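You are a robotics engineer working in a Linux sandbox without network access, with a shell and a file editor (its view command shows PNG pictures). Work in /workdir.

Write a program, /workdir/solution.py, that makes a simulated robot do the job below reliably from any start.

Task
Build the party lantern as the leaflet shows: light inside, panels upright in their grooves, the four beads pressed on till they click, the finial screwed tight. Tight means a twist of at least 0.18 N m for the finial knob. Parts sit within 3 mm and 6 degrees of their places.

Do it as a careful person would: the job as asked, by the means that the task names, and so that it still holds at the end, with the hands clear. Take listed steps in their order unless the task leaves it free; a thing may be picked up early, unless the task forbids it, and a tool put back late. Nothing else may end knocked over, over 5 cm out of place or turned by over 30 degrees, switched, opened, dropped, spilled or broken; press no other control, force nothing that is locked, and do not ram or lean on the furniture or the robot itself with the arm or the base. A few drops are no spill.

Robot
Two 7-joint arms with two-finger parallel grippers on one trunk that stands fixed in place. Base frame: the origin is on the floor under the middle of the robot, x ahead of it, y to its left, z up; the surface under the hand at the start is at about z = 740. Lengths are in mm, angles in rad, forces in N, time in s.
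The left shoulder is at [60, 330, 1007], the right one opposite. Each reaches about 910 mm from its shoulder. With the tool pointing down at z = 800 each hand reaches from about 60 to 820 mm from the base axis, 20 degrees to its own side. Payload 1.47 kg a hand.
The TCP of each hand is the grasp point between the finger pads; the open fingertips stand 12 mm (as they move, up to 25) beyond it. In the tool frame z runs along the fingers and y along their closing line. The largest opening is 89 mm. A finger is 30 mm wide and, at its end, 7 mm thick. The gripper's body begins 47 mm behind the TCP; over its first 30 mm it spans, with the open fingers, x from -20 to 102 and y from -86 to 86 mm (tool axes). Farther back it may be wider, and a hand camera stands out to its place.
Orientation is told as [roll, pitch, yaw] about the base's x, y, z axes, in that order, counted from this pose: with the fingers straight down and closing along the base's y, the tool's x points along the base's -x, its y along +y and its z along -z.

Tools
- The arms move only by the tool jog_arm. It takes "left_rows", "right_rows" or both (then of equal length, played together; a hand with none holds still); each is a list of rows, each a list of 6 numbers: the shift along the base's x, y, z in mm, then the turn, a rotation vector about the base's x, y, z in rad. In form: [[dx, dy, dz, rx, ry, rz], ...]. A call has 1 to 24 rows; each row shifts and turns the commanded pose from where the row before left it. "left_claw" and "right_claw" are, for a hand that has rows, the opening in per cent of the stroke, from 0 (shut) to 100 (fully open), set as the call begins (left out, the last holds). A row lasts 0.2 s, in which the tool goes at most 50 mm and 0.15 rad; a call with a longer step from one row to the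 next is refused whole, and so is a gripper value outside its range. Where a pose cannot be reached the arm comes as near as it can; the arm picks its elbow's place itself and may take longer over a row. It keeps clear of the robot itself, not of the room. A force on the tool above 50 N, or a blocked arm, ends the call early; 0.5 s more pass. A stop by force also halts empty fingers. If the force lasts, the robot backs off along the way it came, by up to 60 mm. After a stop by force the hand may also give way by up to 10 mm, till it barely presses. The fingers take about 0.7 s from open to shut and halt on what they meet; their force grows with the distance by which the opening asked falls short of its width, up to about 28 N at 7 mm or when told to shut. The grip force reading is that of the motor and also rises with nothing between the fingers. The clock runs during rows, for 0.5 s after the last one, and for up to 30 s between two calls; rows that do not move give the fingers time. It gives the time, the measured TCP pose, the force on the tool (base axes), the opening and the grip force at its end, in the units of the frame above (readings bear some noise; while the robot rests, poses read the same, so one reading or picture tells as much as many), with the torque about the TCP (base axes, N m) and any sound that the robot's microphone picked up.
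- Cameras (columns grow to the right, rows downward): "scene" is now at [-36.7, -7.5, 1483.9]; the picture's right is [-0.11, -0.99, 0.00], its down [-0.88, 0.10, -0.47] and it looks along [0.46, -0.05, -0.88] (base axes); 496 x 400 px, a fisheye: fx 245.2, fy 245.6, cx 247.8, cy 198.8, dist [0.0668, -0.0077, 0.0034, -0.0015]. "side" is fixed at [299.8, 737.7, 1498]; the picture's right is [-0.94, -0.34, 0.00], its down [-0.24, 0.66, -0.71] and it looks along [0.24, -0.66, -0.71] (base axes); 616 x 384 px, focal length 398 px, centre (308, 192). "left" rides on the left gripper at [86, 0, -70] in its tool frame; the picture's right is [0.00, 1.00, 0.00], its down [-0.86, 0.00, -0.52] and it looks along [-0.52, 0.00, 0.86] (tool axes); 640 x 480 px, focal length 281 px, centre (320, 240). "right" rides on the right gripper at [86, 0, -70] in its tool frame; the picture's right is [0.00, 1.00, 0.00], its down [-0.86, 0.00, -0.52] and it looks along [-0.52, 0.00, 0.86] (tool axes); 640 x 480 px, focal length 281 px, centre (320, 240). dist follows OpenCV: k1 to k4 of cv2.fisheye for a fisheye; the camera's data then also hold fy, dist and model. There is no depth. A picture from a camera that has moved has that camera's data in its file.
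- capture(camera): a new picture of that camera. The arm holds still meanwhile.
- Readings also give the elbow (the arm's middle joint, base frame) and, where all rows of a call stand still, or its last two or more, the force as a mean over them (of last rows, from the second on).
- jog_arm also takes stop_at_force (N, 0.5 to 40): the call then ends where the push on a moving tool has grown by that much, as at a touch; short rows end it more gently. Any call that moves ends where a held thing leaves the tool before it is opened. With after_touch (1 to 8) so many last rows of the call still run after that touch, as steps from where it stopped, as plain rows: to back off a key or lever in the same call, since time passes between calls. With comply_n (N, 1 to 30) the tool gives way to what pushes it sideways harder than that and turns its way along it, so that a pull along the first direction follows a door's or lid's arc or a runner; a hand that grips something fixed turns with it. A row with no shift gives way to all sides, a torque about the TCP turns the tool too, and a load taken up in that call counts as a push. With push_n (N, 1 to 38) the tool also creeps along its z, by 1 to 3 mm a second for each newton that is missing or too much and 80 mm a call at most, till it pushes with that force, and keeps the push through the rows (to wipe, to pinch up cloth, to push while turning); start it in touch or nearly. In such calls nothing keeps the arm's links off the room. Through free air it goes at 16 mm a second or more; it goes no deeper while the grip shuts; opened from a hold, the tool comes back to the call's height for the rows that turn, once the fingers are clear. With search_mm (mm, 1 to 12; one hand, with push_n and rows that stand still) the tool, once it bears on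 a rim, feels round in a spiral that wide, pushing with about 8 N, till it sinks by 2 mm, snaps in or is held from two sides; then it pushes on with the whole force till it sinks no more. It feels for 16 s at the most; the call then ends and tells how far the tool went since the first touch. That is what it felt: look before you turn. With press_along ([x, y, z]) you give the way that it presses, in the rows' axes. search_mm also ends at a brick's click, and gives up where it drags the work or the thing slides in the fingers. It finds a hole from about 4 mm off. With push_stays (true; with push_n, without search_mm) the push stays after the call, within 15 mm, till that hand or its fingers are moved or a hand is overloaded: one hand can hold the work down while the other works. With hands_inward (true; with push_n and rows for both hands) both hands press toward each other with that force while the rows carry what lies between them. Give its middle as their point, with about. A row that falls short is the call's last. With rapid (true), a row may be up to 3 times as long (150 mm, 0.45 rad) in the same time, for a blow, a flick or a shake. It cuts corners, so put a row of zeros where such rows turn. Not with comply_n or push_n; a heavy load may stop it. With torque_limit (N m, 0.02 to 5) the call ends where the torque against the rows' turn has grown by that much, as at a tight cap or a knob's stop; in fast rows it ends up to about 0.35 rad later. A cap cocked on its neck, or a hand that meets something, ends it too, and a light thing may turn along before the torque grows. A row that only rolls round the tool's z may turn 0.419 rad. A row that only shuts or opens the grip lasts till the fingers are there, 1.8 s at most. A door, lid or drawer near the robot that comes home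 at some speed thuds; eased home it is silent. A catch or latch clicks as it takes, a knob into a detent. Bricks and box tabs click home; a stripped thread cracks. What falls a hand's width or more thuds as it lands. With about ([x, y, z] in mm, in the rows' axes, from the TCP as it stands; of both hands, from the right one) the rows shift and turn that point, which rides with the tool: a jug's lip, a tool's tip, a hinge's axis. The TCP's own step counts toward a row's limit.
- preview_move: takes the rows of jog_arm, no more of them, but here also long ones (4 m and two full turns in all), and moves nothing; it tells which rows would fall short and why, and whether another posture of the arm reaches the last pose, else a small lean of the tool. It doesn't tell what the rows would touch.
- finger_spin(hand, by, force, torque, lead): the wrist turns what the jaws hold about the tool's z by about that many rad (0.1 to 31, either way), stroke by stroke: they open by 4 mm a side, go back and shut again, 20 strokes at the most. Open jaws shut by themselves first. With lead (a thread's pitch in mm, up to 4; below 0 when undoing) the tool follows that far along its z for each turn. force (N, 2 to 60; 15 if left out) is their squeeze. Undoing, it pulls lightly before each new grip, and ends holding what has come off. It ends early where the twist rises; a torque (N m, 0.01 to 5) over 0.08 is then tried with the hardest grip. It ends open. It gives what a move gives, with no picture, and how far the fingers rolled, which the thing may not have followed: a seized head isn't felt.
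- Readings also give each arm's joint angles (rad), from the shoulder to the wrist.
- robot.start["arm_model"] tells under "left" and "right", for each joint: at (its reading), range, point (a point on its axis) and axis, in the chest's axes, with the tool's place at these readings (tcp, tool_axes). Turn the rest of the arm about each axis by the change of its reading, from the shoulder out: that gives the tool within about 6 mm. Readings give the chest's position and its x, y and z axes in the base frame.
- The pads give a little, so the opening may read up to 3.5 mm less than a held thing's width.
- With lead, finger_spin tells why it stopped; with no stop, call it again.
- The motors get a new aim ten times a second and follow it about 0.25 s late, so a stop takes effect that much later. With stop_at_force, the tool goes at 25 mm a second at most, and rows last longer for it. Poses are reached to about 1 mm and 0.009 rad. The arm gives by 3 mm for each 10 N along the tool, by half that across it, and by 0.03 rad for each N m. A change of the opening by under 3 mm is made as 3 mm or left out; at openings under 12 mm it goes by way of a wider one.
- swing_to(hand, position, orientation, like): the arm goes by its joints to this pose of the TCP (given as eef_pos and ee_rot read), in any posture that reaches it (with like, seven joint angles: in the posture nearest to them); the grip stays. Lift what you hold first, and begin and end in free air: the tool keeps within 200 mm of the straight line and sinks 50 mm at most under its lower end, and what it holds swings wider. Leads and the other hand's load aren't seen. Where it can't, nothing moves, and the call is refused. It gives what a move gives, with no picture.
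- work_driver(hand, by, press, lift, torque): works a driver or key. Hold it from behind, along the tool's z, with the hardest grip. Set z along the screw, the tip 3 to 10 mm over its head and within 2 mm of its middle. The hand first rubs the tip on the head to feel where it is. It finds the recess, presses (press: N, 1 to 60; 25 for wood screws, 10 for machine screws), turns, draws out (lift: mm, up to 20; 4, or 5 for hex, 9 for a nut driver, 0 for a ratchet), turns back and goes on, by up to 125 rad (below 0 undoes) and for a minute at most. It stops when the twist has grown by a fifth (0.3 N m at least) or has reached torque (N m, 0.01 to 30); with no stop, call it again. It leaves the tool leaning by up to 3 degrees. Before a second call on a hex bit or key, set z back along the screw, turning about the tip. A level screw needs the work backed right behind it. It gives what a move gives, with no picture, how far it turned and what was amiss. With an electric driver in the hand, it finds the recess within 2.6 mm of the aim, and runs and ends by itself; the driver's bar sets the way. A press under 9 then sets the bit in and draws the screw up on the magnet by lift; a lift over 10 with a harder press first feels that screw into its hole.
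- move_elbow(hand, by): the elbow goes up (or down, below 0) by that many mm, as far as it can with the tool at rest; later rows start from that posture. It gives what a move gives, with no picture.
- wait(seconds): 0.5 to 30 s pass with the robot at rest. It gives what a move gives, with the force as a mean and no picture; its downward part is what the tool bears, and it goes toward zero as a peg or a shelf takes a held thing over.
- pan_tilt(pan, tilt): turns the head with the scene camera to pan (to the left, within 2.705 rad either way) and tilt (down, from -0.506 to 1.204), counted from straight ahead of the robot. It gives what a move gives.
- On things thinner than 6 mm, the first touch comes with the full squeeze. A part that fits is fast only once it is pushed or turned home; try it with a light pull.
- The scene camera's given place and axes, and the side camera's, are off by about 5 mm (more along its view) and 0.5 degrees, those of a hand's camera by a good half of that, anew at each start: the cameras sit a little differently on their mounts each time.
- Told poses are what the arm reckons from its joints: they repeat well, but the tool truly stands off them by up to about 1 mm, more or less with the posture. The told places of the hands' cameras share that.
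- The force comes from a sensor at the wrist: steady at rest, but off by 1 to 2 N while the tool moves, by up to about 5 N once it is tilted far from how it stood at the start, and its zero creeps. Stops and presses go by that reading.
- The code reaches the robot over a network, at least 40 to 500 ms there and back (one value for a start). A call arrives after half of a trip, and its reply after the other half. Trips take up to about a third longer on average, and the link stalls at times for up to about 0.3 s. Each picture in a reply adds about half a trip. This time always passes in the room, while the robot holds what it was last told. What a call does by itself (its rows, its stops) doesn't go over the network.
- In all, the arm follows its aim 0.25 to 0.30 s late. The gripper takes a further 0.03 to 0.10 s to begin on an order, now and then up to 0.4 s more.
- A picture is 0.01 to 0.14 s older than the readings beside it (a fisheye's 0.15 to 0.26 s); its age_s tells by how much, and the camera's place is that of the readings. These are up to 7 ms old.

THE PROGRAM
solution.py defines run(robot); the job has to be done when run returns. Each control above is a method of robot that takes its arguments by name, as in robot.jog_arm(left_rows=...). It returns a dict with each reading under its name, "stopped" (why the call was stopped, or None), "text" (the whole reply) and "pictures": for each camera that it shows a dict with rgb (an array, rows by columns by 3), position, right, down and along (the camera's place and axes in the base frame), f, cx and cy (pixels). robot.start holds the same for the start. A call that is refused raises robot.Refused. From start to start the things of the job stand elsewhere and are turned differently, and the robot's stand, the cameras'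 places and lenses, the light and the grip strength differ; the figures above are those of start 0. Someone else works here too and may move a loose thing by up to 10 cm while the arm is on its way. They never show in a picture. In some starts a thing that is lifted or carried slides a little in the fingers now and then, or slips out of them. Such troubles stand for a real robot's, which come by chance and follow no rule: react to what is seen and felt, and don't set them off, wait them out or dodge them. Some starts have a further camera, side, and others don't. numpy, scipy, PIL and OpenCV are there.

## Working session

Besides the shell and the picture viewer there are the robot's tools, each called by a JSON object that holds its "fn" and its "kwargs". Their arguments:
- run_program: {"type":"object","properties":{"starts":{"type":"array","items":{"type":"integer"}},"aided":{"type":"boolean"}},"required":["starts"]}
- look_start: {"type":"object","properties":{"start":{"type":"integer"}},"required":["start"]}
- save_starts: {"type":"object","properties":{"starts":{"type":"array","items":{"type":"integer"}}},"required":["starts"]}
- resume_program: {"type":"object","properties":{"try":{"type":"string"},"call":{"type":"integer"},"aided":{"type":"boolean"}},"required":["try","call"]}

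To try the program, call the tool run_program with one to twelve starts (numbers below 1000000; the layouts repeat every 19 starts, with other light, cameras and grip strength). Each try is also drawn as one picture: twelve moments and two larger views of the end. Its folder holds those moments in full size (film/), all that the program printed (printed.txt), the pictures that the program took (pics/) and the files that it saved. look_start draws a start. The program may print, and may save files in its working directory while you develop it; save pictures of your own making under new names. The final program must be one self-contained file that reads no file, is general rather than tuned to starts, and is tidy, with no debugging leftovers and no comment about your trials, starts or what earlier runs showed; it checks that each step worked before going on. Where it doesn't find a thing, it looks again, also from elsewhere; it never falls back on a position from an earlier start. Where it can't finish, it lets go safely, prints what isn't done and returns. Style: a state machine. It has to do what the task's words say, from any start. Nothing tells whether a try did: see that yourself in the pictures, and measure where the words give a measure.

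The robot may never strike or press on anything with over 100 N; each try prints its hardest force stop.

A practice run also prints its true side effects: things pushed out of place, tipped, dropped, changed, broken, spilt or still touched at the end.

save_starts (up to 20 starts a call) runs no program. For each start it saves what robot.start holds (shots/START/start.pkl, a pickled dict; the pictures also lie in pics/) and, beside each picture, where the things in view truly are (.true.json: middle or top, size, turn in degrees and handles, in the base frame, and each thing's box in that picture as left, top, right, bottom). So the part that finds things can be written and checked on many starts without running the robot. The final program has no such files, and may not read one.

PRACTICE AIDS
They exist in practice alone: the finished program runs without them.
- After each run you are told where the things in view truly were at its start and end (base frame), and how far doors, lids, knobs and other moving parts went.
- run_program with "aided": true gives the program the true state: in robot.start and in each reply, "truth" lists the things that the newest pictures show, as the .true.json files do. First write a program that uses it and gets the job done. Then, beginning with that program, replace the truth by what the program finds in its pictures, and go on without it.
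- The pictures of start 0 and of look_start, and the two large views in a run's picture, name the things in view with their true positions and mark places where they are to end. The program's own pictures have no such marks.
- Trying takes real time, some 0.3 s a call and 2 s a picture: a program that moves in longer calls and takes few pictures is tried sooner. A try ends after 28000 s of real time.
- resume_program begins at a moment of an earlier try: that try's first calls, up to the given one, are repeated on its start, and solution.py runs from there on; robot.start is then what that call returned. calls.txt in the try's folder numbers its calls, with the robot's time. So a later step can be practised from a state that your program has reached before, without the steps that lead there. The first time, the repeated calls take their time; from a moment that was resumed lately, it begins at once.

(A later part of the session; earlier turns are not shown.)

{"fn": "run_program", "kwargs": {"starts": [1,2,12,15,11,10,0,8,9,14,16,17], "aided": true}}

```text
start 1: the program ran to its end; ended at 1662 s after 817 calls; force stops 0; side effects: none; picture: runs/023_start1/film.png
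truly, at the start (base frame, mm): lantern base middle [435.0, 17.0, 822.0], turned -89.0 degrees; battery light middle [317.0, -345.0, 772.0], turned -120.0 degrees; lantern post middle [301.0, 169.0, 804.0], turned -89.0 degrees; lantern post middle [361.0, 171.0, 804.0], turned -89.0 degrees; lantern post middle [421.0, 172.0, 804.0], turned -89.0 degrees; lantern post middle [481.0, 174.0, 804.0], turned -89.0 degrees; blossom panel middle [296.0, 299.0, 799.0], turned -89.0 degrees; blossom panel middle [356.0, 300.0, 799.0], turned -89.0 degrees; blossom panel middle [416.0, 302.0, 799.0], turned -89.0 degrees; blossom panel middle [476.0, 304.0, 799.0], turned -89.0 degrees; top frame middle [478.0, -167.0, 755.0], turned -89.0 degrees; large roof middle [289.0, -192.0, 804.0], turned -95.0 degrees; small roof middle [458.0, -361.0, 762.0], turned 176.0 degrees; corner bead middle [230.0, 244.0, 759.0], turned 90.0 degrees; corner bead middle [311.0, 135.0, 759.0], turned 160.0 degrees; corner bead middle [222.0, 60.0, 749.0], turned -90.0 degrees
truly, at the end (base frame, mm): lantern base middle [432.0, 16.0, 822.0], turned -88.0 degrees; battery light middle [433.0, 17.0, 792.0], turned -43.0 degrees; lantern post middle [489.0, -37.0, 816.0], turned -87.0 degrees; lantern post middle [375.0, 69.0, 816.0], turned -87.0 degrees; lantern post middle [379.0, -41.0, 816.0], turned -88.0 degrees; lantern post middle [485.0, 73.0, 816.0], turned -89.0 degrees; blossom panel middle [434.0, -39.0, 819.0], turned 2.0 degrees; blossom panel middle [378.0, 14.0, 819.0], turned 92.0 degrees; blossom panel middle [487.0, 18.0, 819.0], turned -88.0 degrees; blossom panel middle [431.0, 71.0, 819.0], turned 2.0 degrees; top frame middle [432.0, 16.0, 877.0], turned 2.0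 degrees; large roof middle [432.0, 16.0, 930.0], turned -90.0 degrees; small roof middle [432.0, 17.0, 964.0], turned -179.0 degrees; corner bead middle [379.0, -41.0, 894.0], turned -4.0 degrees; corner bead middle [375.0, 69.0, 894.0], turned -106.0 degrees; corner bead middle [489.0, -37.0, 894.0], turned 100.0 degrees
carry: forced drop
carry: forced drop
check: the panel is not in its place
carry: forced drop
carry: forced drop
enter: the panel does not find its way in
enter: the panel does not find its way in
The lantern is built.

start 2: the program ran to its end; ended at 1308 s after 602 calls; force stops 0; side effects: none; picture: runs/023_start2/film.png
truly, at the start (base frame, mm): lantern base middle [450.0, 51.0, 822.0], turned 179.0 degrees; battery light middle [359.0, -343.0, 769.0], turned -137.0 degrees; lantern post middle [360.0, 205.0, 804.0], turned -90.0 degrees; lantern post middle [420.0, 205.0, 804.0], turned -90.0 degrees; lantern post middle [480.0, 205.0, 804.0], turned -90.0 degrees; lantern post middle [540.0, 205.0, 804.0], turned -90.0 degrees; blossom panel middle [359.0, 335.0, 799.0], turned -90.0 degrees; blossom panel middle [419.0, 335.0, 799.0], turned -90.0 degrees; blossom panel middle [479.0, 335.0, 799.0], turned -90.0 degrees; blossom panel middle [539.0, 335.0, 799.0], turned -90.0 degrees; top frame middle [528.0, -135.0, 755.0], turned -90.0 degrees; large roof middle [363.0, -145.0, 804.0], turned -90.0 degrees; small roof middle [625.0, -326.0, 760.0], turned 50.0 degrees; corner bead middle [344.0, 257.0, 759.0], turned -161.0 degrees; corner bead middle [279.0, 113.0, 750.0], turned 32.0 degrees; corner bead middle [277.0, 189.0, 750.0], turned 100.0 degrees
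truly, at the end (base frame, mm): lantern base middle [534.0, 38.0, 822.0], turned -180.0 degrees; battery light middle [535.0, 38.0, 792.0], turned 46.0 degrees; lantern post middle [590.0, -17.0, 816.0], turned -90.0 degrees; lantern post middle [479.0, -17.0, 816.0], turned 180.0 degrees; lantern post middle [479.0, 93.0, 816.0], turned -179.0 degrees; lantern post middle [589.0, 93.0, 816.0], turned 179.0 degrees; blossom panel middle [480.0, 38.0, 819.0], turned 90.0 degrees; blossom panel middle [534.0, 94.0, 819.0], turned 180.0 degrees; blossom panel middle [535.0, -17.0, 819.0], turned 0.0 degrees; blossom panel middle [590.0, 37.0, 819.0], turned -90.0 degrees; top frame middle [534.0, 38.0, 877.0], turned 89.0 degrees; large roof middle [534.0, 38.0, 930.0], turned -92.0 degrees; small roof middle [534.0, 38.0, 964.0], turned 89.0 degrees; corner bead middle [479.0, 93.0, 894.0], turned 140.0 degrees; corner bead middle [479.0, -17.0, 894.0], turned -75.0 degrees; corner bead middle [589.0, -17.0, 894.0], turned 86.0 degrees
measure: the views of the base don't agree
carry: forced drop
carry: forced drop
carry: forced drop
carry: forced drop
The lantern is built.

start 12: the program ran to its end; ended at 1324 s after 599 calls; force stops 0; side effects: none; picture: runs/023_start12/film.png
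truly, at the start (base frame, mm): lantern base middle [516.0, 133.0, 822.0], turned -77.0 degrees; battery light middle [325.0, -209.0, 768.0], turned -166.0 degrees; lantern post middle [410.0, 255.0, 804.0], turned -90.0 degrees; lantern post middle [470.0, 255.0, 804.0], turned -90.0 degrees; lantern post middle [530.0, 255.0, 804.0], turned -90.0 degrees; lantern post middle [590.0, 255.0, 804.0], turned -90.0 degrees; blossom panel middle [409.0, 385.0, 799.0], turned -90.0 degrees; blossom panel middle [469.0, 385.0, 799.0], turned -90.0 degrees; blossom panel middle [529.0, 385.0, 799.0], turned -90.0 degrees; blossom panel middle [589.0, 385.0, 799.0], turned -90.0 degrees; top frame middle [606.0, -63.0, 755.0], turned -170.0 degrees; large roof middle [413.0, -95.0, 804.0], turned -90.0 degrees; small roof middle [590.0, -293.0, 760.0], turned 17.0 degrees; corner bead middle [451.0, 474.0, 759.0], turned -144.0 degrees; corner bead middle [364.0, 209.0, 759.0], turned 23.0 degrees; corner bead middle [549.0, 294.0, 759.0], turned 17.0 degrees
truly, at the end (base frame, mm): lantern base middle [579.0, 109.0, 822.0], turned -78.0 degrees; battery light middle [579.0, 109.0, 792.0], turned -157.0 degrees; lantern post middle [645.0, 67.0, 816.0], turned -78.0 degrees; lantern post middle [537.0, 45.0, 816.0], turned -77.0 degrees; lantern post middle [514.0, 152.0, 816.0], turned -78.0 degrees; lantern post middle [622.0, 175.0, 816.0], turned -78.0 degrees; blossom panel middle [591.0, 56.0, 819.0], turned 12.0 degrees; blossom panel middle [525.0, 99.0, 819.0], turned 102.0 degrees; blossom panel middle [568.0, 164.0, 819.0], turned 12.0 degrees; blossom panel middle [633.0, 121.0, 819.0], turned 102.0 degrees; top frame middle [579.0, 110.0, 877.0], turned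 -169.0 degrees; large roof middle [580.0, 109.0, 930.0], turned 11.0 degrees; small roof middle [580.0, 109.0, 964.0], turned -169.0 degrees; corner bead middle [622.0, 175.0, 894.0], turned 180.0 degrees; corner bead middle [514.0, 152.0, 894.0], turned 29.0 degrees; corner bead middle [644.0, 67.0, 894.0], turned 164.0 degrees
carry: forced drop
check: the top frame is not in its place
carry: forced drop
grasp: the fingers closed to 24 mm on the bead
grasp: the fingers closed to 24 mm on the bead
grasp: the fingers closed to 24 mm on the bead
carry: forced drop
carry: forced drop
check: the small roof is not in its place
The lantern is built.

start 15: the program ran to its end; ended at 1106 s after 536 calls; force stops 0; side effects: none; picture: runs/023_start15/film.png
truly, at the start (base frame, mm): lantern base middle [583.0, 10.0, 822.0], turned 87.0 degrees; battery light middle [571.0, -362.0, 772.0], turned -70.0 degrees; lantern post middle [465.0, 120.0, 804.0], turned -90.0 degrees; lantern post middle [525.0, 119.0, 804.0], turned -90.0 degrees; lantern post middle [585.0, 119.0, 804.0], turned -90.0 degrees; lantern post middle [645.0, 118.0, 804.0], turned -90.0 degrees; blossom panel middle [464.0, 250.0, 799.0], turned -90.0 degrees; blossom panel middle [524.0, 249.0, 799.0], turned -90.0 degrees; blossom panel middle [584.0, 249.0, 799.0], turned -90.0 degrees; blossom panel middle [644.0, 248.0, 799.0], turned -90.0 degrees; top frame middle [652.0, -208.0, 755.0], turned 172.0 degrees; large roof middle [465.0, -230.0, 804.0], turned -90.0 degrees; small roof middle [678.0, -369.0, 762.0], turned 21.0 degrees; corner bead middle [379.0, 150.0, 750.0], turned -34.0 degrees; corner bead middle [486.0, 322.0, 759.0], turned 2.0 degrees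; corner bead middle [475.0, -77.0, 759.0], turned -179.0 degrees
truly, at the end (base frame, mm): lantern base middle [613.0, -43.0, 822.0], turned 88.0 degrees; battery light middle [613.0, -43.0, 792.0], turned -9.0 degrees; lantern post middle [665.0, -101.0, 816.0], turned -94.0 degrees; lantern post middle [555.0, -96.0, 816.0], turned 178.0 degrees; lantern post middle [560.0, 14.0, 816.0], turned 176.0 degrees; lantern post middle [670.0, 9.0, 816.0], turned 177.0 degrees; blossom panel middle [610.0, -98.0, 819.0], turned -3.0 degrees; blossom panel middle [558.0, -41.0, 819.0], turned 88.0 degrees; blossom panel middle [614.0, 11.0, 819.0], turned -2.0 degrees; blossom panel middle [667.0, -45.0, 819.0], turned -92.0 degrees; top frame middle [613.0, -44.0, 877.0], turned -93.0 degrees; large roof middle [613.0, -44.0, 930.0], turned -94.0 degrees; small roof middle [613.0, -44.0, 964.0], turned -4.0 degrees; corner bead middle [555.0, -96.0, 894.0], turned -138.0 degrees; corner bead middle [670.0, 9.0, 894.0], turned -74.0 degrees; corner bead middle [560.0, 14.0, 894.0], turned -40.0 degrees
measure: the views of the base don't agree
carry: forced drop
carry: forced drop
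check: the large roof is not in its place
carry: forced drop
The lantern is built.

start 11: the program ran to its end; ended at 1049 s after 570 calls; force stops 0; side effects: ln finial on the floor; picture: runs/023_start11/film.png
truly, at the start (base frame, mm): lantern base middle [494.0, 17.0, 822.0], turned -23.0 degrees; battery light middle [371.0, -299.0, 772.0], turned 2.0 degrees; lantern post middle [360.0, 155.0, 804.0], turned -90.0 degrees; lantern post middle [420.0, 155.0, 804.0], turned -90.0 degrees; lantern post middle [480.0, 155.0, 804.0], turned -90.0 degrees; lantern post middle [540.0, 155.0, 804.0], turned -90.0 degrees; blossom panel middle [359.0, 285.0, 799.0], turned -90.0 degrees; blossom panel middle [419.0, 285.0, 799.0], turned -90.0 degrees; blossom panel middle [479.0, 285.0, 799.0], turned -90.0 degrees; blossom panel middle [539.0, 285.0, 799.0], turned -90.0 degrees; top frame middle [525.0, -204.0, 755.0], turned -90.0 degrees; large roof middle [372.0, -187.0, 804.0], turned -90.0 degrees; small roof middle [679.0, -394.0, 753.0], turned 146.0 degrees; corner bead middle [276.0, -16.0, 750.0], turned 176.0 degrees; corner bead middle [311.0, 296.0, 759.0], turned -32.0 degrees; corner bead middle [326.0, 113.0, 759.0], turned -69.0 degrees
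truly, at the end (base frame, mm): lantern base middle [495.0, 18.0, 822.0], turned -23.0 degrees; battery light middle [495.0, 18.0, 792.0], turned 43.0 degrees; lantern post middle [524.0, -55.0, 816.0], turned -24.0 degrees; lantern post middle [422.0, -11.0, 816.0], turned -23.0 degrees; lantern post middle [466.0, 90.0, 816.0], turned -112.0 degrees; lantern post middle [566.0, 47.0, 816.0], turned -23.0 degrees; blossom panel middle [473.0, -33.0, 819.0], turned -23.0 degrees; blossom panel middle [445.0, 39.0, 819.0], turned -113.0 degrees; blossom panel middle [516.0, 68.0, 819.0], turned -23.0 degrees; blossom panel middle [545.0, -3.0, 819.0], turned -113.0 degrees; top frame middle [495.0, 18.0, 877.0], turned -24.0 degrees; large roof middle [494.0, 19.0, 930.0], turned -114.0 degrees; small roof middle [495.0, 19.0, 964.0], turned -113.0 degrees; corner bead middle [415.0, 77.0, 759.0], turned 32.0 degrees; corner bead middle [422.0, -12.0, 894.0], turned -58.0 degrees; corner bead middle [567.0, 47.0, 894.0], turned -128.0 degrees
reach: the panel is not between the fingers
carry: forced drop
check: the bead is not in its place
reach: the fingers met something beside the bead
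carry: forced drop
carry: forced drop
carry: forced drop
LOST finial
stopped for development

start 10: the program ran to its end; ended at 1521 s after 733 calls; force stops 0; side effects: none; picture: runs/023_start10/film.png
truly, at the start (base frame, mm): lantern base middle [640.0, 0.0, 822.0], turned -90.0 degrees; battery light middle [491.0, -346.0, 772.0], turned -95.0 degrees; lantern post middle [510.0, 155.0, 804.0], turned -90.0 degrees; lantern post middle [570.0, 155.0, 804.0], turned -90.0 degrees; lantern post middle [630.0, 155.0, 804.0], turned -90.0 degrees; lantern post middle [690.0, 155.0, 804.0], turned -90.0 degrees; blossom panel middle [509.0, 285.0, 799.0], turned -90.0 degrees; blossom panel middle [569.0, 285.0, 799.0], turned -90.0 degrees; blossom panel middle [629.0, 285.0, 799.0], turned -90.0 degrees; blossom panel middle [689.0, 285.0, 799.0], turned -90.0 degrees; top frame middle [656.0, -229.0, 755.0], turned -91.0 degrees; large roof middle [484.0, -187.0, 804.0], turned 85.0 degrees; small roof middle [738.0, -387.0, 761.0], turned -121.0 degrees; corner bead middle [461.0, 335.0, 759.0], turned 25.0 degrees; corner bead middle [460.0, 133.0, 759.0], turned 81.0 degrees; corner bead middle [429.0, -42.0, 749.0], turned 87.0 degrees
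truly, at the end (base frame, mm): lantern base middle [610.0, 24.0, 822.0], turned -90.0 degrees; battery light middle [611.0, 25.0, 792.0], turned -24.0 degrees; lantern post middle [556.0, -31.0, 816.0], turned -90.0 degrees; lantern post middle [555.0, 79.0, 816.0], turned -90.0 degrees; lantern post middle [666.0, -30.0, 816.0], turned 0.0 degrees; lantern post middle [665.0, 80.0, 816.0], turned -179.0 degrees; blossom panel middle [610.0, -30.0, 819.0], turned 1.0 degrees; blossom panel middle [556.0, 23.0, 819.0], turned 90.0 degrees; blossom panel middle [611.0, 79.0, 819.0], turned -180.0 degrees; blossom panel middle [665.0, 25.0, 819.0], turned -90.0 degrees; top frame middle [611.0, 24.0, 877.0], turned 90.0 degrees; large roof middle [611.0, 23.0, 930.0], turned 91.0 degrees; small roof middle [505.0, -172.0, 766.0], turned 62.0 degrees; corner bead middle [452.0, 333.0, 759.0], turned 25.0 degrees; corner bead middle [556.0, -31.0, 894.0], turned 158.0 degrees; corner bead middle [666.0, -31.0, 894.0], turned 135.0 degrees
carry: forced drop
carry: forced drop
carry: forced drop
grasp: the bead did not come free
grasp: the fingers closed to 24 mm on the bead
grasp: the fingers closed to 24 mm on the bead
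grasp: the bead has left the fingers
grasp: the fingers closed to 24 mm on the bead
LOST bead
reach: the fingers met something beside the bead
reach: the fingers met something beside the bead
carry: forced drop
LOST small roof
stopped for development

start 0: the program ran to its end; ended at 1364 s after 629 calls; force stops 2, the hardest at 63 N; side effects: none; picture: runs/023_start0/film.png
truly, at the start (base frame, mm): lantern base middle [542.0, 142.0, 822.0], turned -88.0 degrees; battery light middle [373.0, -258.0, 768.0], turned 118.0 degrees; lantern post middle [408.0, 293.0, 804.0], turned -88.0 degrees; lantern post middle [468.0, 295.0, 804.0], turned -88.0 degrees; lantern post middle [528.0, 297.0, 804.0], turned -88.0 degrees; lantern post middle [588.0, 299.0, 804.0], turned -88.0 degrees; blossom panel middle [402.0, 423.0, 799.0], turned -88.0 degrees; blossom panel middle [462.0, 425.0, 799.0], turned -88.0 degrees; blossom panel middle [522.0, 427.0, 799.0], turned -88.0 degrees; blossom panel middle [582.0, 428.0, 799.0], turned -88.0 degrees; top frame middle [586.0, -42.0, 755.0], turned -88.0 degrees; large roof middle [420.0, -36.0, 804.0], turned 82.0 degrees; small roof middle [666.0, -240.0, 761.0], turned -86.0 degrees; corner bead middle [351.0, 305.0, 759.0], turned 140.0 degrees; corner bead middle [439.0, 371.0, 759.0], turned -100.0 degrees; corner bead middle [322.0, 382.0, 749.0], turned 68.0 degrees
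truly, at the end (base frame, mm): lantern base middle [540.0, 142.0, 822.0], turned -87.0 degrees; battery light middle [540.0, 143.0, 792.0], turned 117.0 degrees; lantern post middle [598.0, 90.0, 816.0], turned -88.0 degrees; lantern post middle [483.0, 195.0, 816.0], turned 3.0 degrees; lantern post middle [488.0, 85.0, 816.0], turned -177.0 degrees; lantern post middle [593.0, 200.0, 816.0], turned 2.0 degrees; blossom panel middle [543.0, 88.0, 819.0], turned 2.0 degrees; blossom panel middle [485.0, 140.0, 819.0], turned 93.0 degrees; blossom panel middle [538.0, 198.0, 819.0], turned -177.0 degrees; blossom panel middle [596.0, 145.0, 819.0], turned -87.0 degrees; top frame middle [541.0, 142.0, 877.0], turned 2.0 degrees; large roof middle [541.0, 142.0, 930.0], turned 91.0 degrees; small roof middle [541.0, 143.0, 964.0], turned -89.0 degrees; corner bead middle [483.0, 195.0, 894.0], turned 141.0 degrees; corner bead middle [488.0, 85.0, 894.0], turned -103.0 degrees; corner bead middle [598.0, 90.0, 894.0], turned -28.0 degrees
carry: forced drop
carry: forced drop
search: the left arm was stopped: stopped in row 6 (left hand): the force on the tool passed its limit at 63 N (the readings are from after the stop); the commanded pose is now the measured one
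search: the left arm was stopped: stopped in row 6 (left hand): the force on the tool passed its limit at 57 N (the readings are from after the stop); the commanded pose is now the measured one
carry: forced drop
check: the small roof is not in its place
The lantern is built.

start 8: the program ran to its end; ended at 1042 s after 526 calls; force stops 0; side effects: none; picture: runs/023_start8/film.png
truly, at the start (base frame, mm): lantern base middle [389.0, -23.0, 822.0], turned 7.0 degrees; battery light middle [418.0, -406.0, 769.0], turned 7.0 degrees; lantern post middle [296.0, 143.0, 804.0], turned -91.0 degrees; lantern post middle [356.0, 143.0, 804.0], turned -91.0 degrees; lantern post middle [416.0, 142.0, 804.0], turned -91.0 degrees; lantern post middle [476.0, 141.0, 804.0], turned -91.0 degrees; blossom panel middle [296.0, 273.0, 799.0], turned -91.0 degrees; blossom panel middle [356.0, 273.0, 799.0], turned -91.0 degrees; blossom panel middle [416.0, 272.0, 799.0], turned -91.0 degrees; blossom panel middle [476.0, 271.0, 799.0], turned -91.0 degrees; top frame middle [459.0, -199.0, 755.0], turned -91.0 degrees; large roof middle [294.0, -207.0, 804.0], turned -91.0 degrees; small roof middle [624.0, -334.0, 753.0], turned -62.0 degrees; corner bead middle [367.0, 104.0, 759.0], turned 55.0 degrees; corner bead middle [274.0, -100.0, 759.0], turned 16.0 degrees; corner bead middle [237.0, 159.0, 759.0], turned 56.0 degrees
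truly, at the end (base frame, mm): lantern base middle [386.0, -21.0, 822.0], turned 7.0 degrees; battery light middle [386.0, -21.0, 792.0], turned -164.0 degrees; lantern post middle [338.0, -82.0, 816.0], turned -81.0 degrees; lantern post middle [325.0, 27.0, 816.0], turned -85.0 degrees; lantern post middle [435.0, 40.0, 816.0], turned -83.0 degrees; lantern post middle [447.0, -69.0, 816.0], turned -84.0 degrees; blossom panel middle [331.0, -27.0, 819.0], turned 97.0 degrees; blossom panel middle [380.0, 33.0, 819.0], turned 7.0 degrees; blossom panel middle [441.0, -15.0, 819.0], turned 97.0 degrees; blossom panel middle [393.0, -75.0, 819.0], turned -173.0 degrees; top frame middle [386.0, -21.0, 877.0], turned 7.0 degrees; large roof middle [386.0, -20.0, 930.0], turned -83.0 degrees; small roof middle [510.0, -247.0, 762.0], turned 35.0 degrees; corner bead middle [325.0, 27.0, 894.0], turned 76.0 degrees; corner bead middle [338.0, -82.0, 894.0], turned -21.0 degrees; corner bead middle [447.0, -69.0, 894.0], turned 49.0 degrees
grasp: the top frame has left the fingers
carry: forced drop
carry: forced drop
check: the large roof is not in its place
carry: forced drop
LOST small roof
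stopped for development

start 9: the program ran to its end; ended at 1977 s after 1503 calls; force stops 0; side effects: none; picture: runs/023_start9/film.png
truly, at the start (base frame, mm): lantern base middle [491.0, 2.0, 822.0], turned -90.0 degrees; battery light middle [381.0, -299.0, 772.0], turned -15.0 degrees; lantern post middle [361.0, 157.0, 804.0], turned -90.0 degrees; lantern post middle [421.0, 157.0, 804.0], turned -90.0 degrees; lantern post middle [481.0, 157.0, 804.0], turned -90.0 degrees; lantern post middle [541.0, 157.0, 804.0], turned -90.0 degrees; blossom panel middle [360.0, 287.0, 799.0], turned -90.0 degrees; blossom panel middle [420.0, 287.0, 799.0], turned -90.0 degrees; blossom panel middle [480.0, 287.0, 799.0], turned -90.0 degrees; blossom panel middle [540.0, 287.0, 799.0], turned -90.0 degrees; top frame middle [529.0, -183.0, 755.0], turned -90.0 degrees; large roof middle [364.0, -193.0, 804.0], turned -90.0 degrees; small roof middle [598.0, -337.0, 762.0], turned 84.0 degrees; corner bead middle [295.0, -80.0, 759.0], turned 63.0 degrees; corner bead middle [494.0, 203.0, 759.0], turned 170.0 degrees; corner bead middle [387.0, -100.0, 759.0], turned 142.0 degrees
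truly, at the end (base frame, mm): lantern base middle [491.0, -40.0, 822.0], turned -90.0 degrees; battery light middle [491.0, -40.0, 792.0], turned 59.0 degrees; lantern post middle [546.0, -95.0, 816.0], turned -89.0 degrees; lantern post middle [435.0, 15.0, 816.0], turned -91.0 degrees; lantern post middle [436.0, -96.0, 816.0], turned -90.0 degrees; lantern post middle [545.0, 15.0, 816.0], turned -89.0 degrees; blossom panel middle [492.0, -96.0, 819.0], turned 1.0 degrees; blossom panel middle [436.0, -41.0, 819.0], turned 91.0 degrees; blossom panel middle [490.0, 14.0, 819.0], turned 1.0 degrees; blossom panel middle [546.0, -39.0, 819.0], turned 91.0 degrees; top frame middle [490.0, -40.0, 877.0], turned 0.0 degrees; large roof middle [491.0, -40.0, 930.0], turned -89.0 degrees; small roof middle [491.0, -39.0, 964.0], turned 91.0 degrees; corner bead middle [435.0, 15.0, 894.0], turned 128.0 degrees; corner bead middle [436.0, -95.0, 894.0], turned 78.0 degrees; corner bead middle [546.0, -95.0, 894.0], turned 154.0 degrees
carry: forced drop
check: the bead is not in its place
carry: forced drop
carry: forced drop
carry: forced drop
carry: the right arm was stopped: stopped in row 11 (right hand): the held thing left the tool; the commanded pose is now the measured one
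check: the bead is not in its place
carry: forced drop
LOST finial
stopped for development

start 14: the program ran to its end; ended at 641 s after 434 calls; force stops 0; side effects: none; picture: runs/023_start14/film.png
truly, at the start (base frame, mm): lantern base middle [427.0, 26.0, 822.0], turned -90.0 degrees; battery light middle [328.0, -293.0, 772.0], turned 84.0 degrees; lantern post middle [295.0, 180.0, 804.0], turned -90.0 degrees; lantern post middle [355.0, 180.0, 804.0], turned -90.0 degrees; lantern post middle [415.0, 181.0, 804.0], turned -90.0 degrees; lantern post middle [475.0, 181.0, 804.0], turned -90.0 degrees; blossom panel middle [293.0, 310.0, 799.0], turned -90.0 degrees; blossom panel middle [353.0, 310.0, 799.0], turned -90.0 degrees; blossom panel middle [413.0, 311.0, 799.0], turned -90.0 degrees; blossom panel middle [473.0, 311.0, 799.0], turned -90.0 degrees; top frame middle [466.0, -159.0, 755.0], turned -90.0 degrees; large roof middle [301.0, -170.0, 804.0], turned -90.0 degrees; small roof middle [539.0, -340.0, 762.0], turned -81.0 degrees; corner bead middle [286.0, 23.0, 759.0], turned -176.0 degrees; corner bead middle [391.0, 143.0, 759.0], turned 165.0 degrees; corner bead middle [285.0, 229.0, 759.0], turned 145.0 degrees
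truly, at the end (base frame, mm): lantern base middle [427.0, 26.0, 822.0], turned -90.0 degrees; battery light middle [427.0, 26.0, 792.0], turned 68.0 degrees; lantern post middle [488.0, 198.0, 759.0], turned 60.0 degrees; lantern post middle [372.0, 81.0, 816.0], turned -89.0 degrees; lantern post middle [373.0, -29.0, 816.0], turned -90.0 degrees; lantern post middle [483.0, 82.0, 816.0], turned -89.0 degrees; blossom panel middle [293.0, 310.0, 800.0], turned -90.0 degrees; blossom panel middle [353.0, 310.0, 799.0], turned -90.0 degrees; blossom panel middle [413.0, 311.0, 799.0], turned -90.0 degrees; blossom panel middle [473.0, 311.0, 799.0], turned -90.0 degrees; top frame middle [466.0, -159.0, 755.0], turned -90.0 degrees; large roof middle [323.0, -207.0, 804.0], turned -88.0 degrees; small roof middle [539.0, -340.0, 762.0], turned -81.0 degrees; corner bead middle [286.0, 23.0, 759.0], turned -176.0 degrees; corner bead middle [391.0, 143.0, 759.0], turned 165.0 degrees; corner bead middle [285.0, 229.0, 759.0], turned 145.0 degrees
carry: forced drop
carry: forced drop
check: the post is not in its place
carry: forced drop
check: the post is not in its place
carry: forced drop
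carry: forced drop
check: the post is not in its place
set_down: the post has left the fingers
LOST post
stopped for development

start 16: the program ran to its end; ended at 422 s after 242 calls; force stops 0; side effects: ln light on the floor; picture: runs/023_start16/film.png
truly, at the start (base frame, mm): lantern base middle [580.0, 83.0, 822.0], turned -92.0 degrees; battery light middle [397.0, -210.0, 772.0], turned 148.0 degrees; lantern post middle [455.0, 242.0, 804.0], turned -92.0 degrees; lantern post middle [515.0, 240.0, 804.0], turned -92.0 degrees; lantern post middle [575.0, 238.0, 804.0], turned -92.0 degrees; lantern post middle [635.0, 236.0, 804.0], turned -92.0 degrees; blossom panel middle [458.0, 372.0, 799.0], turned -92.0 degrees; blossom panel middle [518.0, 370.0, 799.0], turned -92.0 degrees; blossom panel middle [578.0, 368.0, 799.0], turned -92.0 degrees; blossom panel middle [638.0, 366.0, 799.0], turned -92.0 degrees; top frame middle [612.0, -103.0, 755.0], turned -92.0 degrees; large roof middle [447.0, -108.0, 804.0], turned -92.0 degrees; small roof middle [643.0, -309.0, 761.0], turned 152.0 degrees; corner bead middle [439.0, -13.0, 759.0], turned 122.0 degrees; corner bead middle [398.0, 82.0, 759.0], turned 63.0 degrees; corner bead middle [495.0, 189.0, 759.0], turned -43.0 degrees
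truly, at the end (base frame, mm): lantern base middle [580.0, 82.0, 822.0], turned -91.0 degrees; battery light middle [-53.0, -479.0, 24.0], turned -109.0 degrees; lantern post middle [589.0, 297.0, 769.0], turned -2.0 degrees; lantern post middle [527.0, 139.0, 816.0], turned 178.0 degrees; lantern post middle [524.0, 28.0, 816.0], turned -92.0 degrees; lantern post middle [637.0, 136.0, 816.0], turned 178.0 degrees; blossom panel middle [458.0, 372.0, 799.0], turned -92.0 degrees; blossom panel middle [518.0, 370.0, 799.0], turned -92.0 degrees; blossom panel middle [578.0, 368.0, 799.0], turned -92.0 degrees; blossom panel middle [642.0, 366.0, 799.0], turned -92.0 degrees; top frame middle [612.0, -103.0, 755.0], turned -92.0 degrees; large roof middle [483.0, -113.0, 804.0], turned -101.0 degrees; small roof middle [643.0, -309.0, 761.0], turned 153.0 degrees; corner bead middle [439.0, -13.0, 759.0], turned 122.0 degrees; corner bead middle [398.0, 82.0, 759.0], turned 63.0 degrees; corner bead middle [495.0, 189.0, 759.0], turned -43.0 degrees
carry: forced drop
LOST light
carry: forced drop
carry: forced drop
check: the post is not in its place
make_room: there is no way to take the post
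make_room: there is no way to take the post
make_room: there is no way to take the post
LOST post
stopped for development

start 17: the program ran to its end; ended at 1107 s after 569 calls; force stops 0; side effects: none; picture: runs/023_start17/film.png
truly, at the start (base frame, mm): lantern base middle [453.0, 88.0, 822.0], turned 178.0 degrees; battery light middle [412.0, -297.0, 772.0], turned -70.0 degrees; lantern post middle [358.0, 211.0, 804.0], turned -88.0 degrees; lantern post middle [418.0, 213.0, 804.0], turned -88.0 degrees; lantern post middle [478.0, 215.0, 804.0], turned -88.0 degrees; lantern post middle [538.0, 217.0, 804.0], turned -88.0 degrees; blossom panel middle [352.0, 341.0, 799.0], turned -88.0 degrees; blossom panel middle [412.0, 343.0, 799.0], turned -88.0 degrees; blossom panel middle [472.0, 345.0, 799.0], turned -88.0 degrees; blossom panel middle [532.0, 347.0, 799.0], turned -88.0 degrees; top frame middle [537.0, -123.0, 755.0], turned -88.0 degrees; large roof middle [343.0, -162.0, 804.0], turned -176.0 degrees; small roof middle [578.0, -288.0, 762.0], turned -100.0 degrees; corner bead middle [317.0, 275.0, 759.0], turned -137.0 degrees; corner bead middle [294.0, 60.0, 759.0], turned -93.0 degrees; corner bead middle [404.0, 266.0, 759.0], turned 104.0 degrees
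truly, at the end (base frame, mm): lantern base middle [454.0, 87.0, 822.0], turned 179.0 degrees; battery light middle [454.0, 87.0, 792.0], turned -19.0 degrees; lantern post middle [398.0, 33.0, 816.0], turned -92.0 degrees; lantern post middle [400.0, 143.0, 816.0], turned -1.0 degrees; lantern post middle [508.0, 31.0, 816.0], turned 179.0 degrees; lantern post middle [510.0, 141.0, 816.0], turned -90.0 degrees; blossom panel middle [453.0, 32.0, 819.0], turned -1.0 degrees; blossom panel middle [399.0, 88.0, 819.0], turned 89.0 degrees; blossom panel middle [455.0, 142.0, 819.0], turned -1.0 degrees; blossom panel middle [509.0, 86.0, 819.0], turned 89.0 degrees; top frame middle [455.0, 87.0, 877.0], turned -91.0 degrees; large roof middle [455.0, 87.0, 930.0], turned 178.0 degrees; small roof middle [455.0, 87.0, 964.0], turned -3.0 degrees; corner bead middle [400.0, 143.0, 894.0], turned -151.0 degrees; corner bead middle [508.0, 31.0, 894.0], turned -87.0 degrees; corner bead middle [510.0, 141.0, 894.0], turned 32.0 degrees
carry: forced drop
carry: forced drop
carry: the right arm was stopped: stopped in row 10 (right hand): the held thing left the tool; the commanded pose is now the measured one
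carry: forced drop
check: the finial is not in its place
The lantern is built.
```

```bash
cd /workdir; ls runs/023_start0 runs/023_start0/pics | head -12; for s in 11 10 0 8 9 14 16; do echo "--- $s"; grep -E "FORCED|LOST|TROUBLE|inspected|found " runs/023_start$s/log.txt | awk '/FORCED/{w=1} w' | grep -v "forced drop" | cut -c1-120 | tail -9; done
```

```text
runs/023_start0:
calls.txt
film
film.png
log.txt
pics
printed.txt
solution.py
states.pkl

runs/023_start0/pics:
000_left.json
--- 11
     inspected small roof (678.8,-393.3,740.0 y56.1 t0.0) 0.98 0.93 headroom 0.00
     FORCED DROP small roof 35 (511.3,-15.9,1009.8 y156.3 t0.7)
     found small roof (557.0,-118.2,757.8 y68.0 t15.0) 0.80
     inspected small roof (557.1,-117.6,758.8 y67.9 t15.1) 0.92 0.93 headroom -0.74
     inspected finial (481.5,-350.6,761.9 y16.0 t90.0) 0.91 0.90 headroom 0.00
     inspected finial (498.9,-271.6,749.0 y0.2 t0.0) 0.84 0.92 headroom 0.00
     FORCED DROP finial 20 (495.7,-5.4,1009.0 y-115.8 t0.5)
     TROUBLE the finial was not found
     LOST finial
--- 10
     inspected bead (434.8,-42.1,749.0 y179.0 t90.0) 0.89 0.88 headroom 0.00
     TROUBLE the fingers met something beside the bead
     inspected bead (434.6,-41.9,749.0 y178.9 t90.0) 0.89 0.87 headroom 0.00
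     inspected bead (600.5,-293.2,749.0 y3.2 t0.0) 0.93 0.88 headroom 0.00
     inspected large roof (490.3,-181.7,749.0 y13.9 t0.0) 0.90 0.84 headroom 0.00
     inspected small roof (737.0,-382.5,747.9 y60.4 t8.8) 0.87 0.93 headroom -0.32
     FORCED DROP small roof 45 (622.1,-13.3,1028.7 y178.2 t0.3)
     TROUBLE the small roof was not found
     LOST small roof
--- 0
     inspected small roof (667.8,-237.8,748.6 y3.8 t11.7) 0.93 0.93 headroom 0.20
     FORCED DROP small roof 10 (547.1,134.4,1029.6 y-179.7 t0.7)
     found small roof (554.1,77.2,949.5 y-6.3 t31.2) 0.71
     found small roof (601.3,157.9,975.3 y85.7 t51.6) 0.57
     found small roof (614.5,162.8,943.5 y-1.9 t19.9) 0.57
     found small roof (565.1,-189.7,749.0 y66.6 t0.0) 0.96
     inspected small roof (566.9,-190.0,749.0 y66.7 t0.0) 0.93 0.91 headroom 0.00
     inspected finial (510.9,-164.6,761.9 y-149.4 t90.0) 0.82 0.92 headroom 0.00
     inspected finial (537.1,-131.7,751.0 y-2.9 t0.8) 0.77 0.95 headroom 1.83
--- 8
     found top frame (440.7,-142.1,815.9 y65.8 t36.3) 0.62
     found top frame (437.6,-147.4,809.9 y66.0 t38.2) 0.91
     inspected top frame (437.7,-147.4,810.0 y65.9 t38.3) 0.76 0.55 headroom -0.24
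     FORCED DROP large roof 15 (380.5,-30.5,927.7 y-83.5 t0.2)
     inspected large roof (380.5,-30.6,883.0 y5.5 t0.0) 0.93 0.87 headroom 114.00
     inspected small roof (623.1,-334.2,740.0 y27.5 t0.0) 0.98 0.93 headroom 0.00
     FORCED DROP small roof 50 (416.7,-61.8,1009.2 y176.7 t0.1)
     TROUBLE the small roof was not found
     LOST small roof
--- 9
     inspected finial (502.0,-272.1,750.6 y-144.7 t0.7) 0.80 0.93 headroom 1.50
     inspected finial (501.6,-272.1,749.0 y9.1 t0.0) 0.81 0.91 headroom 0.00
     inspected finial (500.4,-271.7,750.8 y-6.1 t0.8) 0.79 0.92 headroom 1.62
     inspected finial (500.7,-272.1,749.0 y-3.9 t0.0) 0.82 0.91 headroom 0.00
     inspected finial (501.4,-272.0,750.7 y-5.1 t1.1) 0.78 0.93 headroom 1.55
     inspected finial (501.6,-271.8,749.0 y-4.8 t0.0) 0.79 0.91 headroom 0.00
     inspected finial (500.0,-272.1,749.0 y-153.7 t0.0) 0.80 0.91 headroom 0.00
     inspected finial (501.6,-272.6,751.1 y-4.8 t0.9) 0.77 0.93 headroom 1.99
     LOST finial
--- 14
     inspected post (535.0,172.2,759.0 y150.5 t90.0) 0.95 0.93 headroom 0.00
     inspected post (515.5,154.8,759.0 y60.3 t90.0) 0.98 0.88 headroom 0.00
     inspected post (534.4,172.6,759.0 y150.0 t90.0) 0.95 0.93 headroom 0.00
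     inspected post (570.0,248.7,759.0 y-119.8 t90.0) 0.98 0.93 headroom 0.00
     inspected post (439.9,226.5,759.0 y-29.3 t90.0) 0.96 0.93 headroom 0.00
     TROUBLE the post has left the fingers
     found post (592.7,252.5,750.0 y-107.2 t90.0) 0.93
     inspected post (592.6,252.8,750.0 y-107.2 t90.0) 0.90 0.93 headroom 0.00
     LOST post
--- 16
     inspected post (612.4,141.5,781.1 y91.7 t102.4) 0.74 0.93 headroom -1.53
     found post (557.1,271.3,759.0 y46.9 t90.0) 0.68
     inspected post (561.4,272.4,762.4 y33.6 t81.1) 0.74 0.89 headroom 1.99
     TROUBLE there is no way to take the post
     inspected post (560.8,271.9,762.0 y34.3 t80.9) 0.77 0.86 headroom 1.69
     TROUBLE there is no way to take the post
     inspected post (560.3,271.4,762.1 y34.6 t81.0) 0.77 0.83 headroom 1.82
     TROUBLE there is no way to take the post
     LOST post
```

```bash
cd /workdir; grep -n "== choose.*finial" runs/023_start9/log.txt | head -3 | cut -c1-80; n=$(grep -n "== choose.*finial" runs/023_start9/log.txt | head -1 | cut -d: -f1); tail -n +$n runs/023_start9/log.txt | grep -E "inspected|plan |TROUBLE|track " | cut -c1-170 | head -24;  tail -n +$n runs/023_start9/log.txt | grep "preview" | cut -c1-330 | head -8
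```

```text
1443:== choose call 664 clock 1276 real 5928 cpu 244 finial 1 tries 0
1453:== choose call 668 clock 1285 real 5956 cpu 248 finial 1 tries 0
1484:== choose call 687 clock 1317 real 6130 cpu 251 finial 1 tries 1
     inspected finial (275.2,-385.6,752.9 y-23.4 t90.0) 0.82 0.88 headroom 0.00
     plan finial right 9.35 lean 90.00 0.45 (286.0,-395.9,772.0 y156.6 t15.0) (514.8,-197.3,775.2 y180.0 t63.1) ok
     track finial (275.2,-385.2,752.9 y-24.0 t90.0) 0.84 87 moved 0.39
     track finial (274.8,-385.9,752.9 y-22.5 t90.0) 0.69 88 moved 0.86
     inspected finial (521.2,-198.3,749.0 y1.1 t0.0) 0.89 0.87 headroom 0.00
     plan finial right 0.12 lean 0.00 0.00 (521.2,-198.3,776.3 y-148.9 t0.0) (490.5,-38.7,1004.8 y-89.6 t0.2) no
     plan finial right 0.24 lean 0.00 0.00 (521.2,-198.3,776.3 y-148.9 t0.0) (490.5,-38.7,1004.8 y-179.6 t0.2) no
     plan finial right 0.71 lean 0.00 0.00 (521.2,-198.3,776.3 y-148.9 t0.0) (490.5,-38.7,1004.8 y-104.6 t0.2) no
     plan finial right 0.79 lean 0.00 0.00 (521.2,-198.3,776.3 y-148.9 t0.0) (490.5,-38.7,1004.8 y-74.6 t0.2) no
     plan finial right 0.84 lean 0.00 0.00 (521.2,-198.3,776.3 y-148.9 t0.0) (490.5,-38.7,1004.8 y-164.6 t0.2) no
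     plan finial right 0.91 lean 0.00 0.00 (521.2,-198.3,776.3 y-148.9 t0.0) (490.5,-38.7,1004.8 y165.4 t0.2) no
     plan finial right 1.07 lean 0.00 0.00 (521.2,-198.3,776.3 y-148.9 t0.0) (490.5,-38.7,1004.8 y105.4 t0.2) no
     plan finial right 1.11 lean 0.00 0.00 (521.2,-198.3,776.3 y-148.9 t0.0) (490.5,-38.7,1004.8 y90.4 t0.2) no
     plan finial right 1.21 lean 0.00 0.00 (521.2,-198.3,776.3 y-148.9 t0.0) (490.5,-38.7,1004.8 y-119.6 t0.2) no
     plan finial right 1.25 lean 0.00 0.00 (521.2,-198.3,776.3 y-148.9 t0.0) (490.5,-38.7,1004.8 y-134.6 t0.2) no
     plan finial right 1.29 lean 0.00 0.00 (521.2,-198.3,776.3 y-148.9 t0.0) (490.5,-38.7,1004.8 y-149.6 t0.2) no
     plan finial right 1.32 lean 0.00 0.00 (521.2,-198.3,776.3 y-148.9 t0.0) (490.5,-38.7,1004.8 y-59.6 t0.2) no
     plan finial right 1.36 lean 0.00 0.00 (521.2,-198.3,776.3 y-148.9 t0.0) (490.5,-38.7,1004.8 y-44.6 t0.2) no
     plan finial right 1.44 lean 0.00 0.00 (521.2,-198.3,776.3 y-148.9 t0.0) (490.5,-38.7,1004.8 y150.4 t0.2) no
     plan finial right 1.48 lean 0.00 0.00 (521.2,-198.3,776.3 y-148.9 t0.0) (490.5,-38.7,1004.8 y135.4 t0.2) no
     plan finial right 1.52 lean 0.00 0.00 (521.2,-198.3,776.3 y-148.9 t0.0) (490.5,-38.7,1004.8 y-29.6 t0.2) no
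     plan finial right 1.52 lean 0.00 0.00 (521.2,-198.3,776.3 y-148.9 t0.0) (490.5,-38.7,1004.8 y120.4 t0.2) no
     plan finial right 2.12 lean 0.00 0.00 (521.2,-198.3,776.3 y-148.9 t0.0) (490.5,-38.7,1004.8 y-14.6 t0.2) no
     plan finial right 2.57 lean 0.00 0.00 (521.2,-198.3,776.3 y-148.9 t0.0) (490.5,-38.7,1004.8 y0.4 t0.2) no
669 preview_move right_rows=[4.8 -14.2 -22.0 0.219 -0.154 0.407]x10 -> every row is in reach
670 preview_move right_rows=[233.6 184.4 -23.8 -0.197 -1.2 0.621]x20 -> every row is in reach
693 preview_move right_rows=[-17.9 -18.9 -100.8 0 -0 -0.373]x10 -> every row is in reach
694 preview_move right_rows=[-48.6 140.6 91.8 -0.002 0.002 0.662]x20 -> right hand would fall short: row 12, 13, 14, 15, 16, 17, 18, 19, 20 (row 12: joint 6, 7 at its end (1 is at the shoulder); short by 13.0 mm and 0.087 rad; another posture of the arm reaches the last pose)
695 preview_move right_rows=[-17.9 -18.9 -100.8 0 -0 -0.373]x10 -> every row is in reach
696 preview_move right_rows=[-48.6 140.6 91.8 -0.003 0 -0.909]x20 -> right hand would fall short: row 16, 17, 20 (row 16: joint 5, 6 at its end (1 is at the shoulder); short by 14.0 mm and 0.052 rad; another posture of the arm reaches the last pose)
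697 preview_move right_rows=[-17.9 -18.9 -100.8 0 -0 -0.373]x10 -> every row is in reach
698 preview_move right_rows=[-48.6 140.6 91.8 -0.002 0.002 0.4]x20 -> right hand would fall short: row 13, 14, 15, 16, 17, 18, 19, 20 (row 13: joint 6, 7 at its end (1 is at the shoulder); short by 27.0 mm and 0.14 rad; another posture of the arm reaches the last pose)
```

```bash
cd /workdir; grep -E "right_rows|hand=right" runs/023_start9/log.txt | grep " j7 " | sed -E 's/^([0-9]+) ([a-z_]+).*-> t[0-9.]+ (\[[^]]*\]) (\[[^]]*\]).* j7 ([-0-9.,]*).*/\1 \2 \3 \4 \5/' | awk '$1>500 && $1<800' | awk 'NR%5==0 || /swing/' | head -32; python3 - <<'E'
import pickle
S=pickle.load(open('/workdir/shots/9/start.pkl','rb'))
for j in S['arm_model']['right']['joints'] if 'joints' in S['arm_model']['right'] else S['arm_model']['right']: print(j if isinstance(j,str) else j['range'],end=' ')
E
```

```text
509 jog_arm [532.9 -145.9 803.5] [0.011 1.0 -1.5] 0.09,0.53,-0.10,2.08,1.30,1.18,-2.56
516 jog_arm [470.6 -332.4 777.5] [0.002 1.0 -2.1] -0.11,0.38,-0.35,2.47,1.52,1.17,-2.79
525 jog_arm [477.3 -322.3 821.8] [0.004 -0.003 3.1] 0.15,0.07,-0.13,2.42,0.01,0.65,0.03
532 jog_arm [477.1 -322.0 821.6] [0.005 0 3.1] 0.14,0.07,-0.12,2.42,0.01,0.65,0.03
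540 jog_arm [538.1 -80.0 968.5] [-0.002 0.002 2.0] 0.49,0.23,-0.00,1.75,-0.00,1.16,1.58
552 jog_arm [564.6 -158.7 857.7] [0.002 0.349 -2.2] 0.17,0.21,0.12,2.22,0.41,0.47,-0.98
559 jog_arm [564.2 -158.1 805.7] [0.002 0.347 -2.2] 0.19,0.33,0.12,2.23,0.51,0.35,-1.09
566 jog_arm [474.9 -328.7 825.3] [-0.005 -0.749 1.0] -0.10,0.07,-0.17,2.54,1.25,0.78,0.79
572 jog_arm [466.0 -315.7 838.8] [-0.002 0.004 3.0] 0.02,-0.00,0.02,2.46,0.00,0.69,0.13
582 jog_arm [475.0 -325.3 804.5] [-0.002 0.003 3.1] 0.01,0.11,0.00,2.44,0.00,0.58,0.08
589 jog_arm [546.2 -94.3 939.7] [-0.002 0.003 -2.9] 0.25,0.26,0.23,1.80,-0.07,1.08,0.23
594 jog_arm [545.6 -95.7 966.4] [-0.002 -0.002 -2.9] 0.25,0.24,0.23,1.75,-0.05,1.16,0.22
600 jog_arm [546.1 -93.5 928.5] [-0.005 0.011 -2.9] 0.25,0.27,0.22,1.83,-0.07,1.04,0.23
609 jog_arm [363.8 -192.4 902.4] [0.009 0 -3.1] 0.21,-0.39,0.21,2.61,0.09,0.92,0.35
616 jog_arm [439.5 -101.3 1012.3] [0.003 0.007 -3.1] 0.23,-0.12,0.30,2.04,0.03,1.22,0.49
621 jog_arm [509.4 -37.9 1048.6] [0.003 0 -3.1] 0.28,0.21,0.34,1.56,-0.07,1.39,0.56
631 jog_arm [459.7 -186.2 860.1] [-0.003 0.002 2.1] 0.13,0.01,0.22,2.37,-0.00,0.76,1.36
638 jog_arm [488.9 -39.8 958.2] [0.004 0.004 -3.1] 0.29,0.18,0.33,1.86,-0.07,1.11,0.64
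649 jog_arm [597.9 -337.5 833.7] [0.007 0.004 -1.7] -0.31,0.40,0.32,1.94,-0.17,0.81,-1.36
656 jog_arm [490.0 -40.0 1049.2] [0.007 0.007 -1.6] 0.04,0.15,0.60,1.65,-0.09,1.36,-0.93
662 jog_arm [491.2 -39.6 988.7] [0.001 0.007 -1.6] 0.05,0.18,0.59,1.79,-0.10,1.20,-0.92
673 jog_arm [286.1 -395.5 817.6] [-0.255 0.005 2.7] -0.55,-0.57,0.12,3.03,0.48,0.74,-0.41
680 jog_arm [514.7 -196.4 830.4] [0.002 1.1 3.1] -0.18,0.80,0.75,2.62,0.56,-1.46,-0.41
686 jog_arm [515.3 -196.6 776.7] [0.002 1.1 3.1] -0.10,0.99,0.62,2.53,0.45,-1.55,-0.38
735 jog_arm [522.0 -198.5 826.3] [0.009 0.005 -2.6] -0.43,1.16,1.35,1.59,1.97,-1.37,-2.61
742 jog_arm [521.8 -198.9 828.9] [0.01 0.005 -2.6] -0.43,1.15,1.35,1.59,1.98,-1.36,-2.61
749 jog_arm [502.7 -297.2 776.5] [0.005 0.005 -2.6] -0.72,1.17,1.31,1.83,1.91,-1.24,-2.66
799 jog_arm [503.4 -297.8 831.2] [0.011 -0.014 2.0] -0.64,0.88,1.13,1.72,2.28,-1.15,-1.22
at range point axis slides tcp tool_axes 
```

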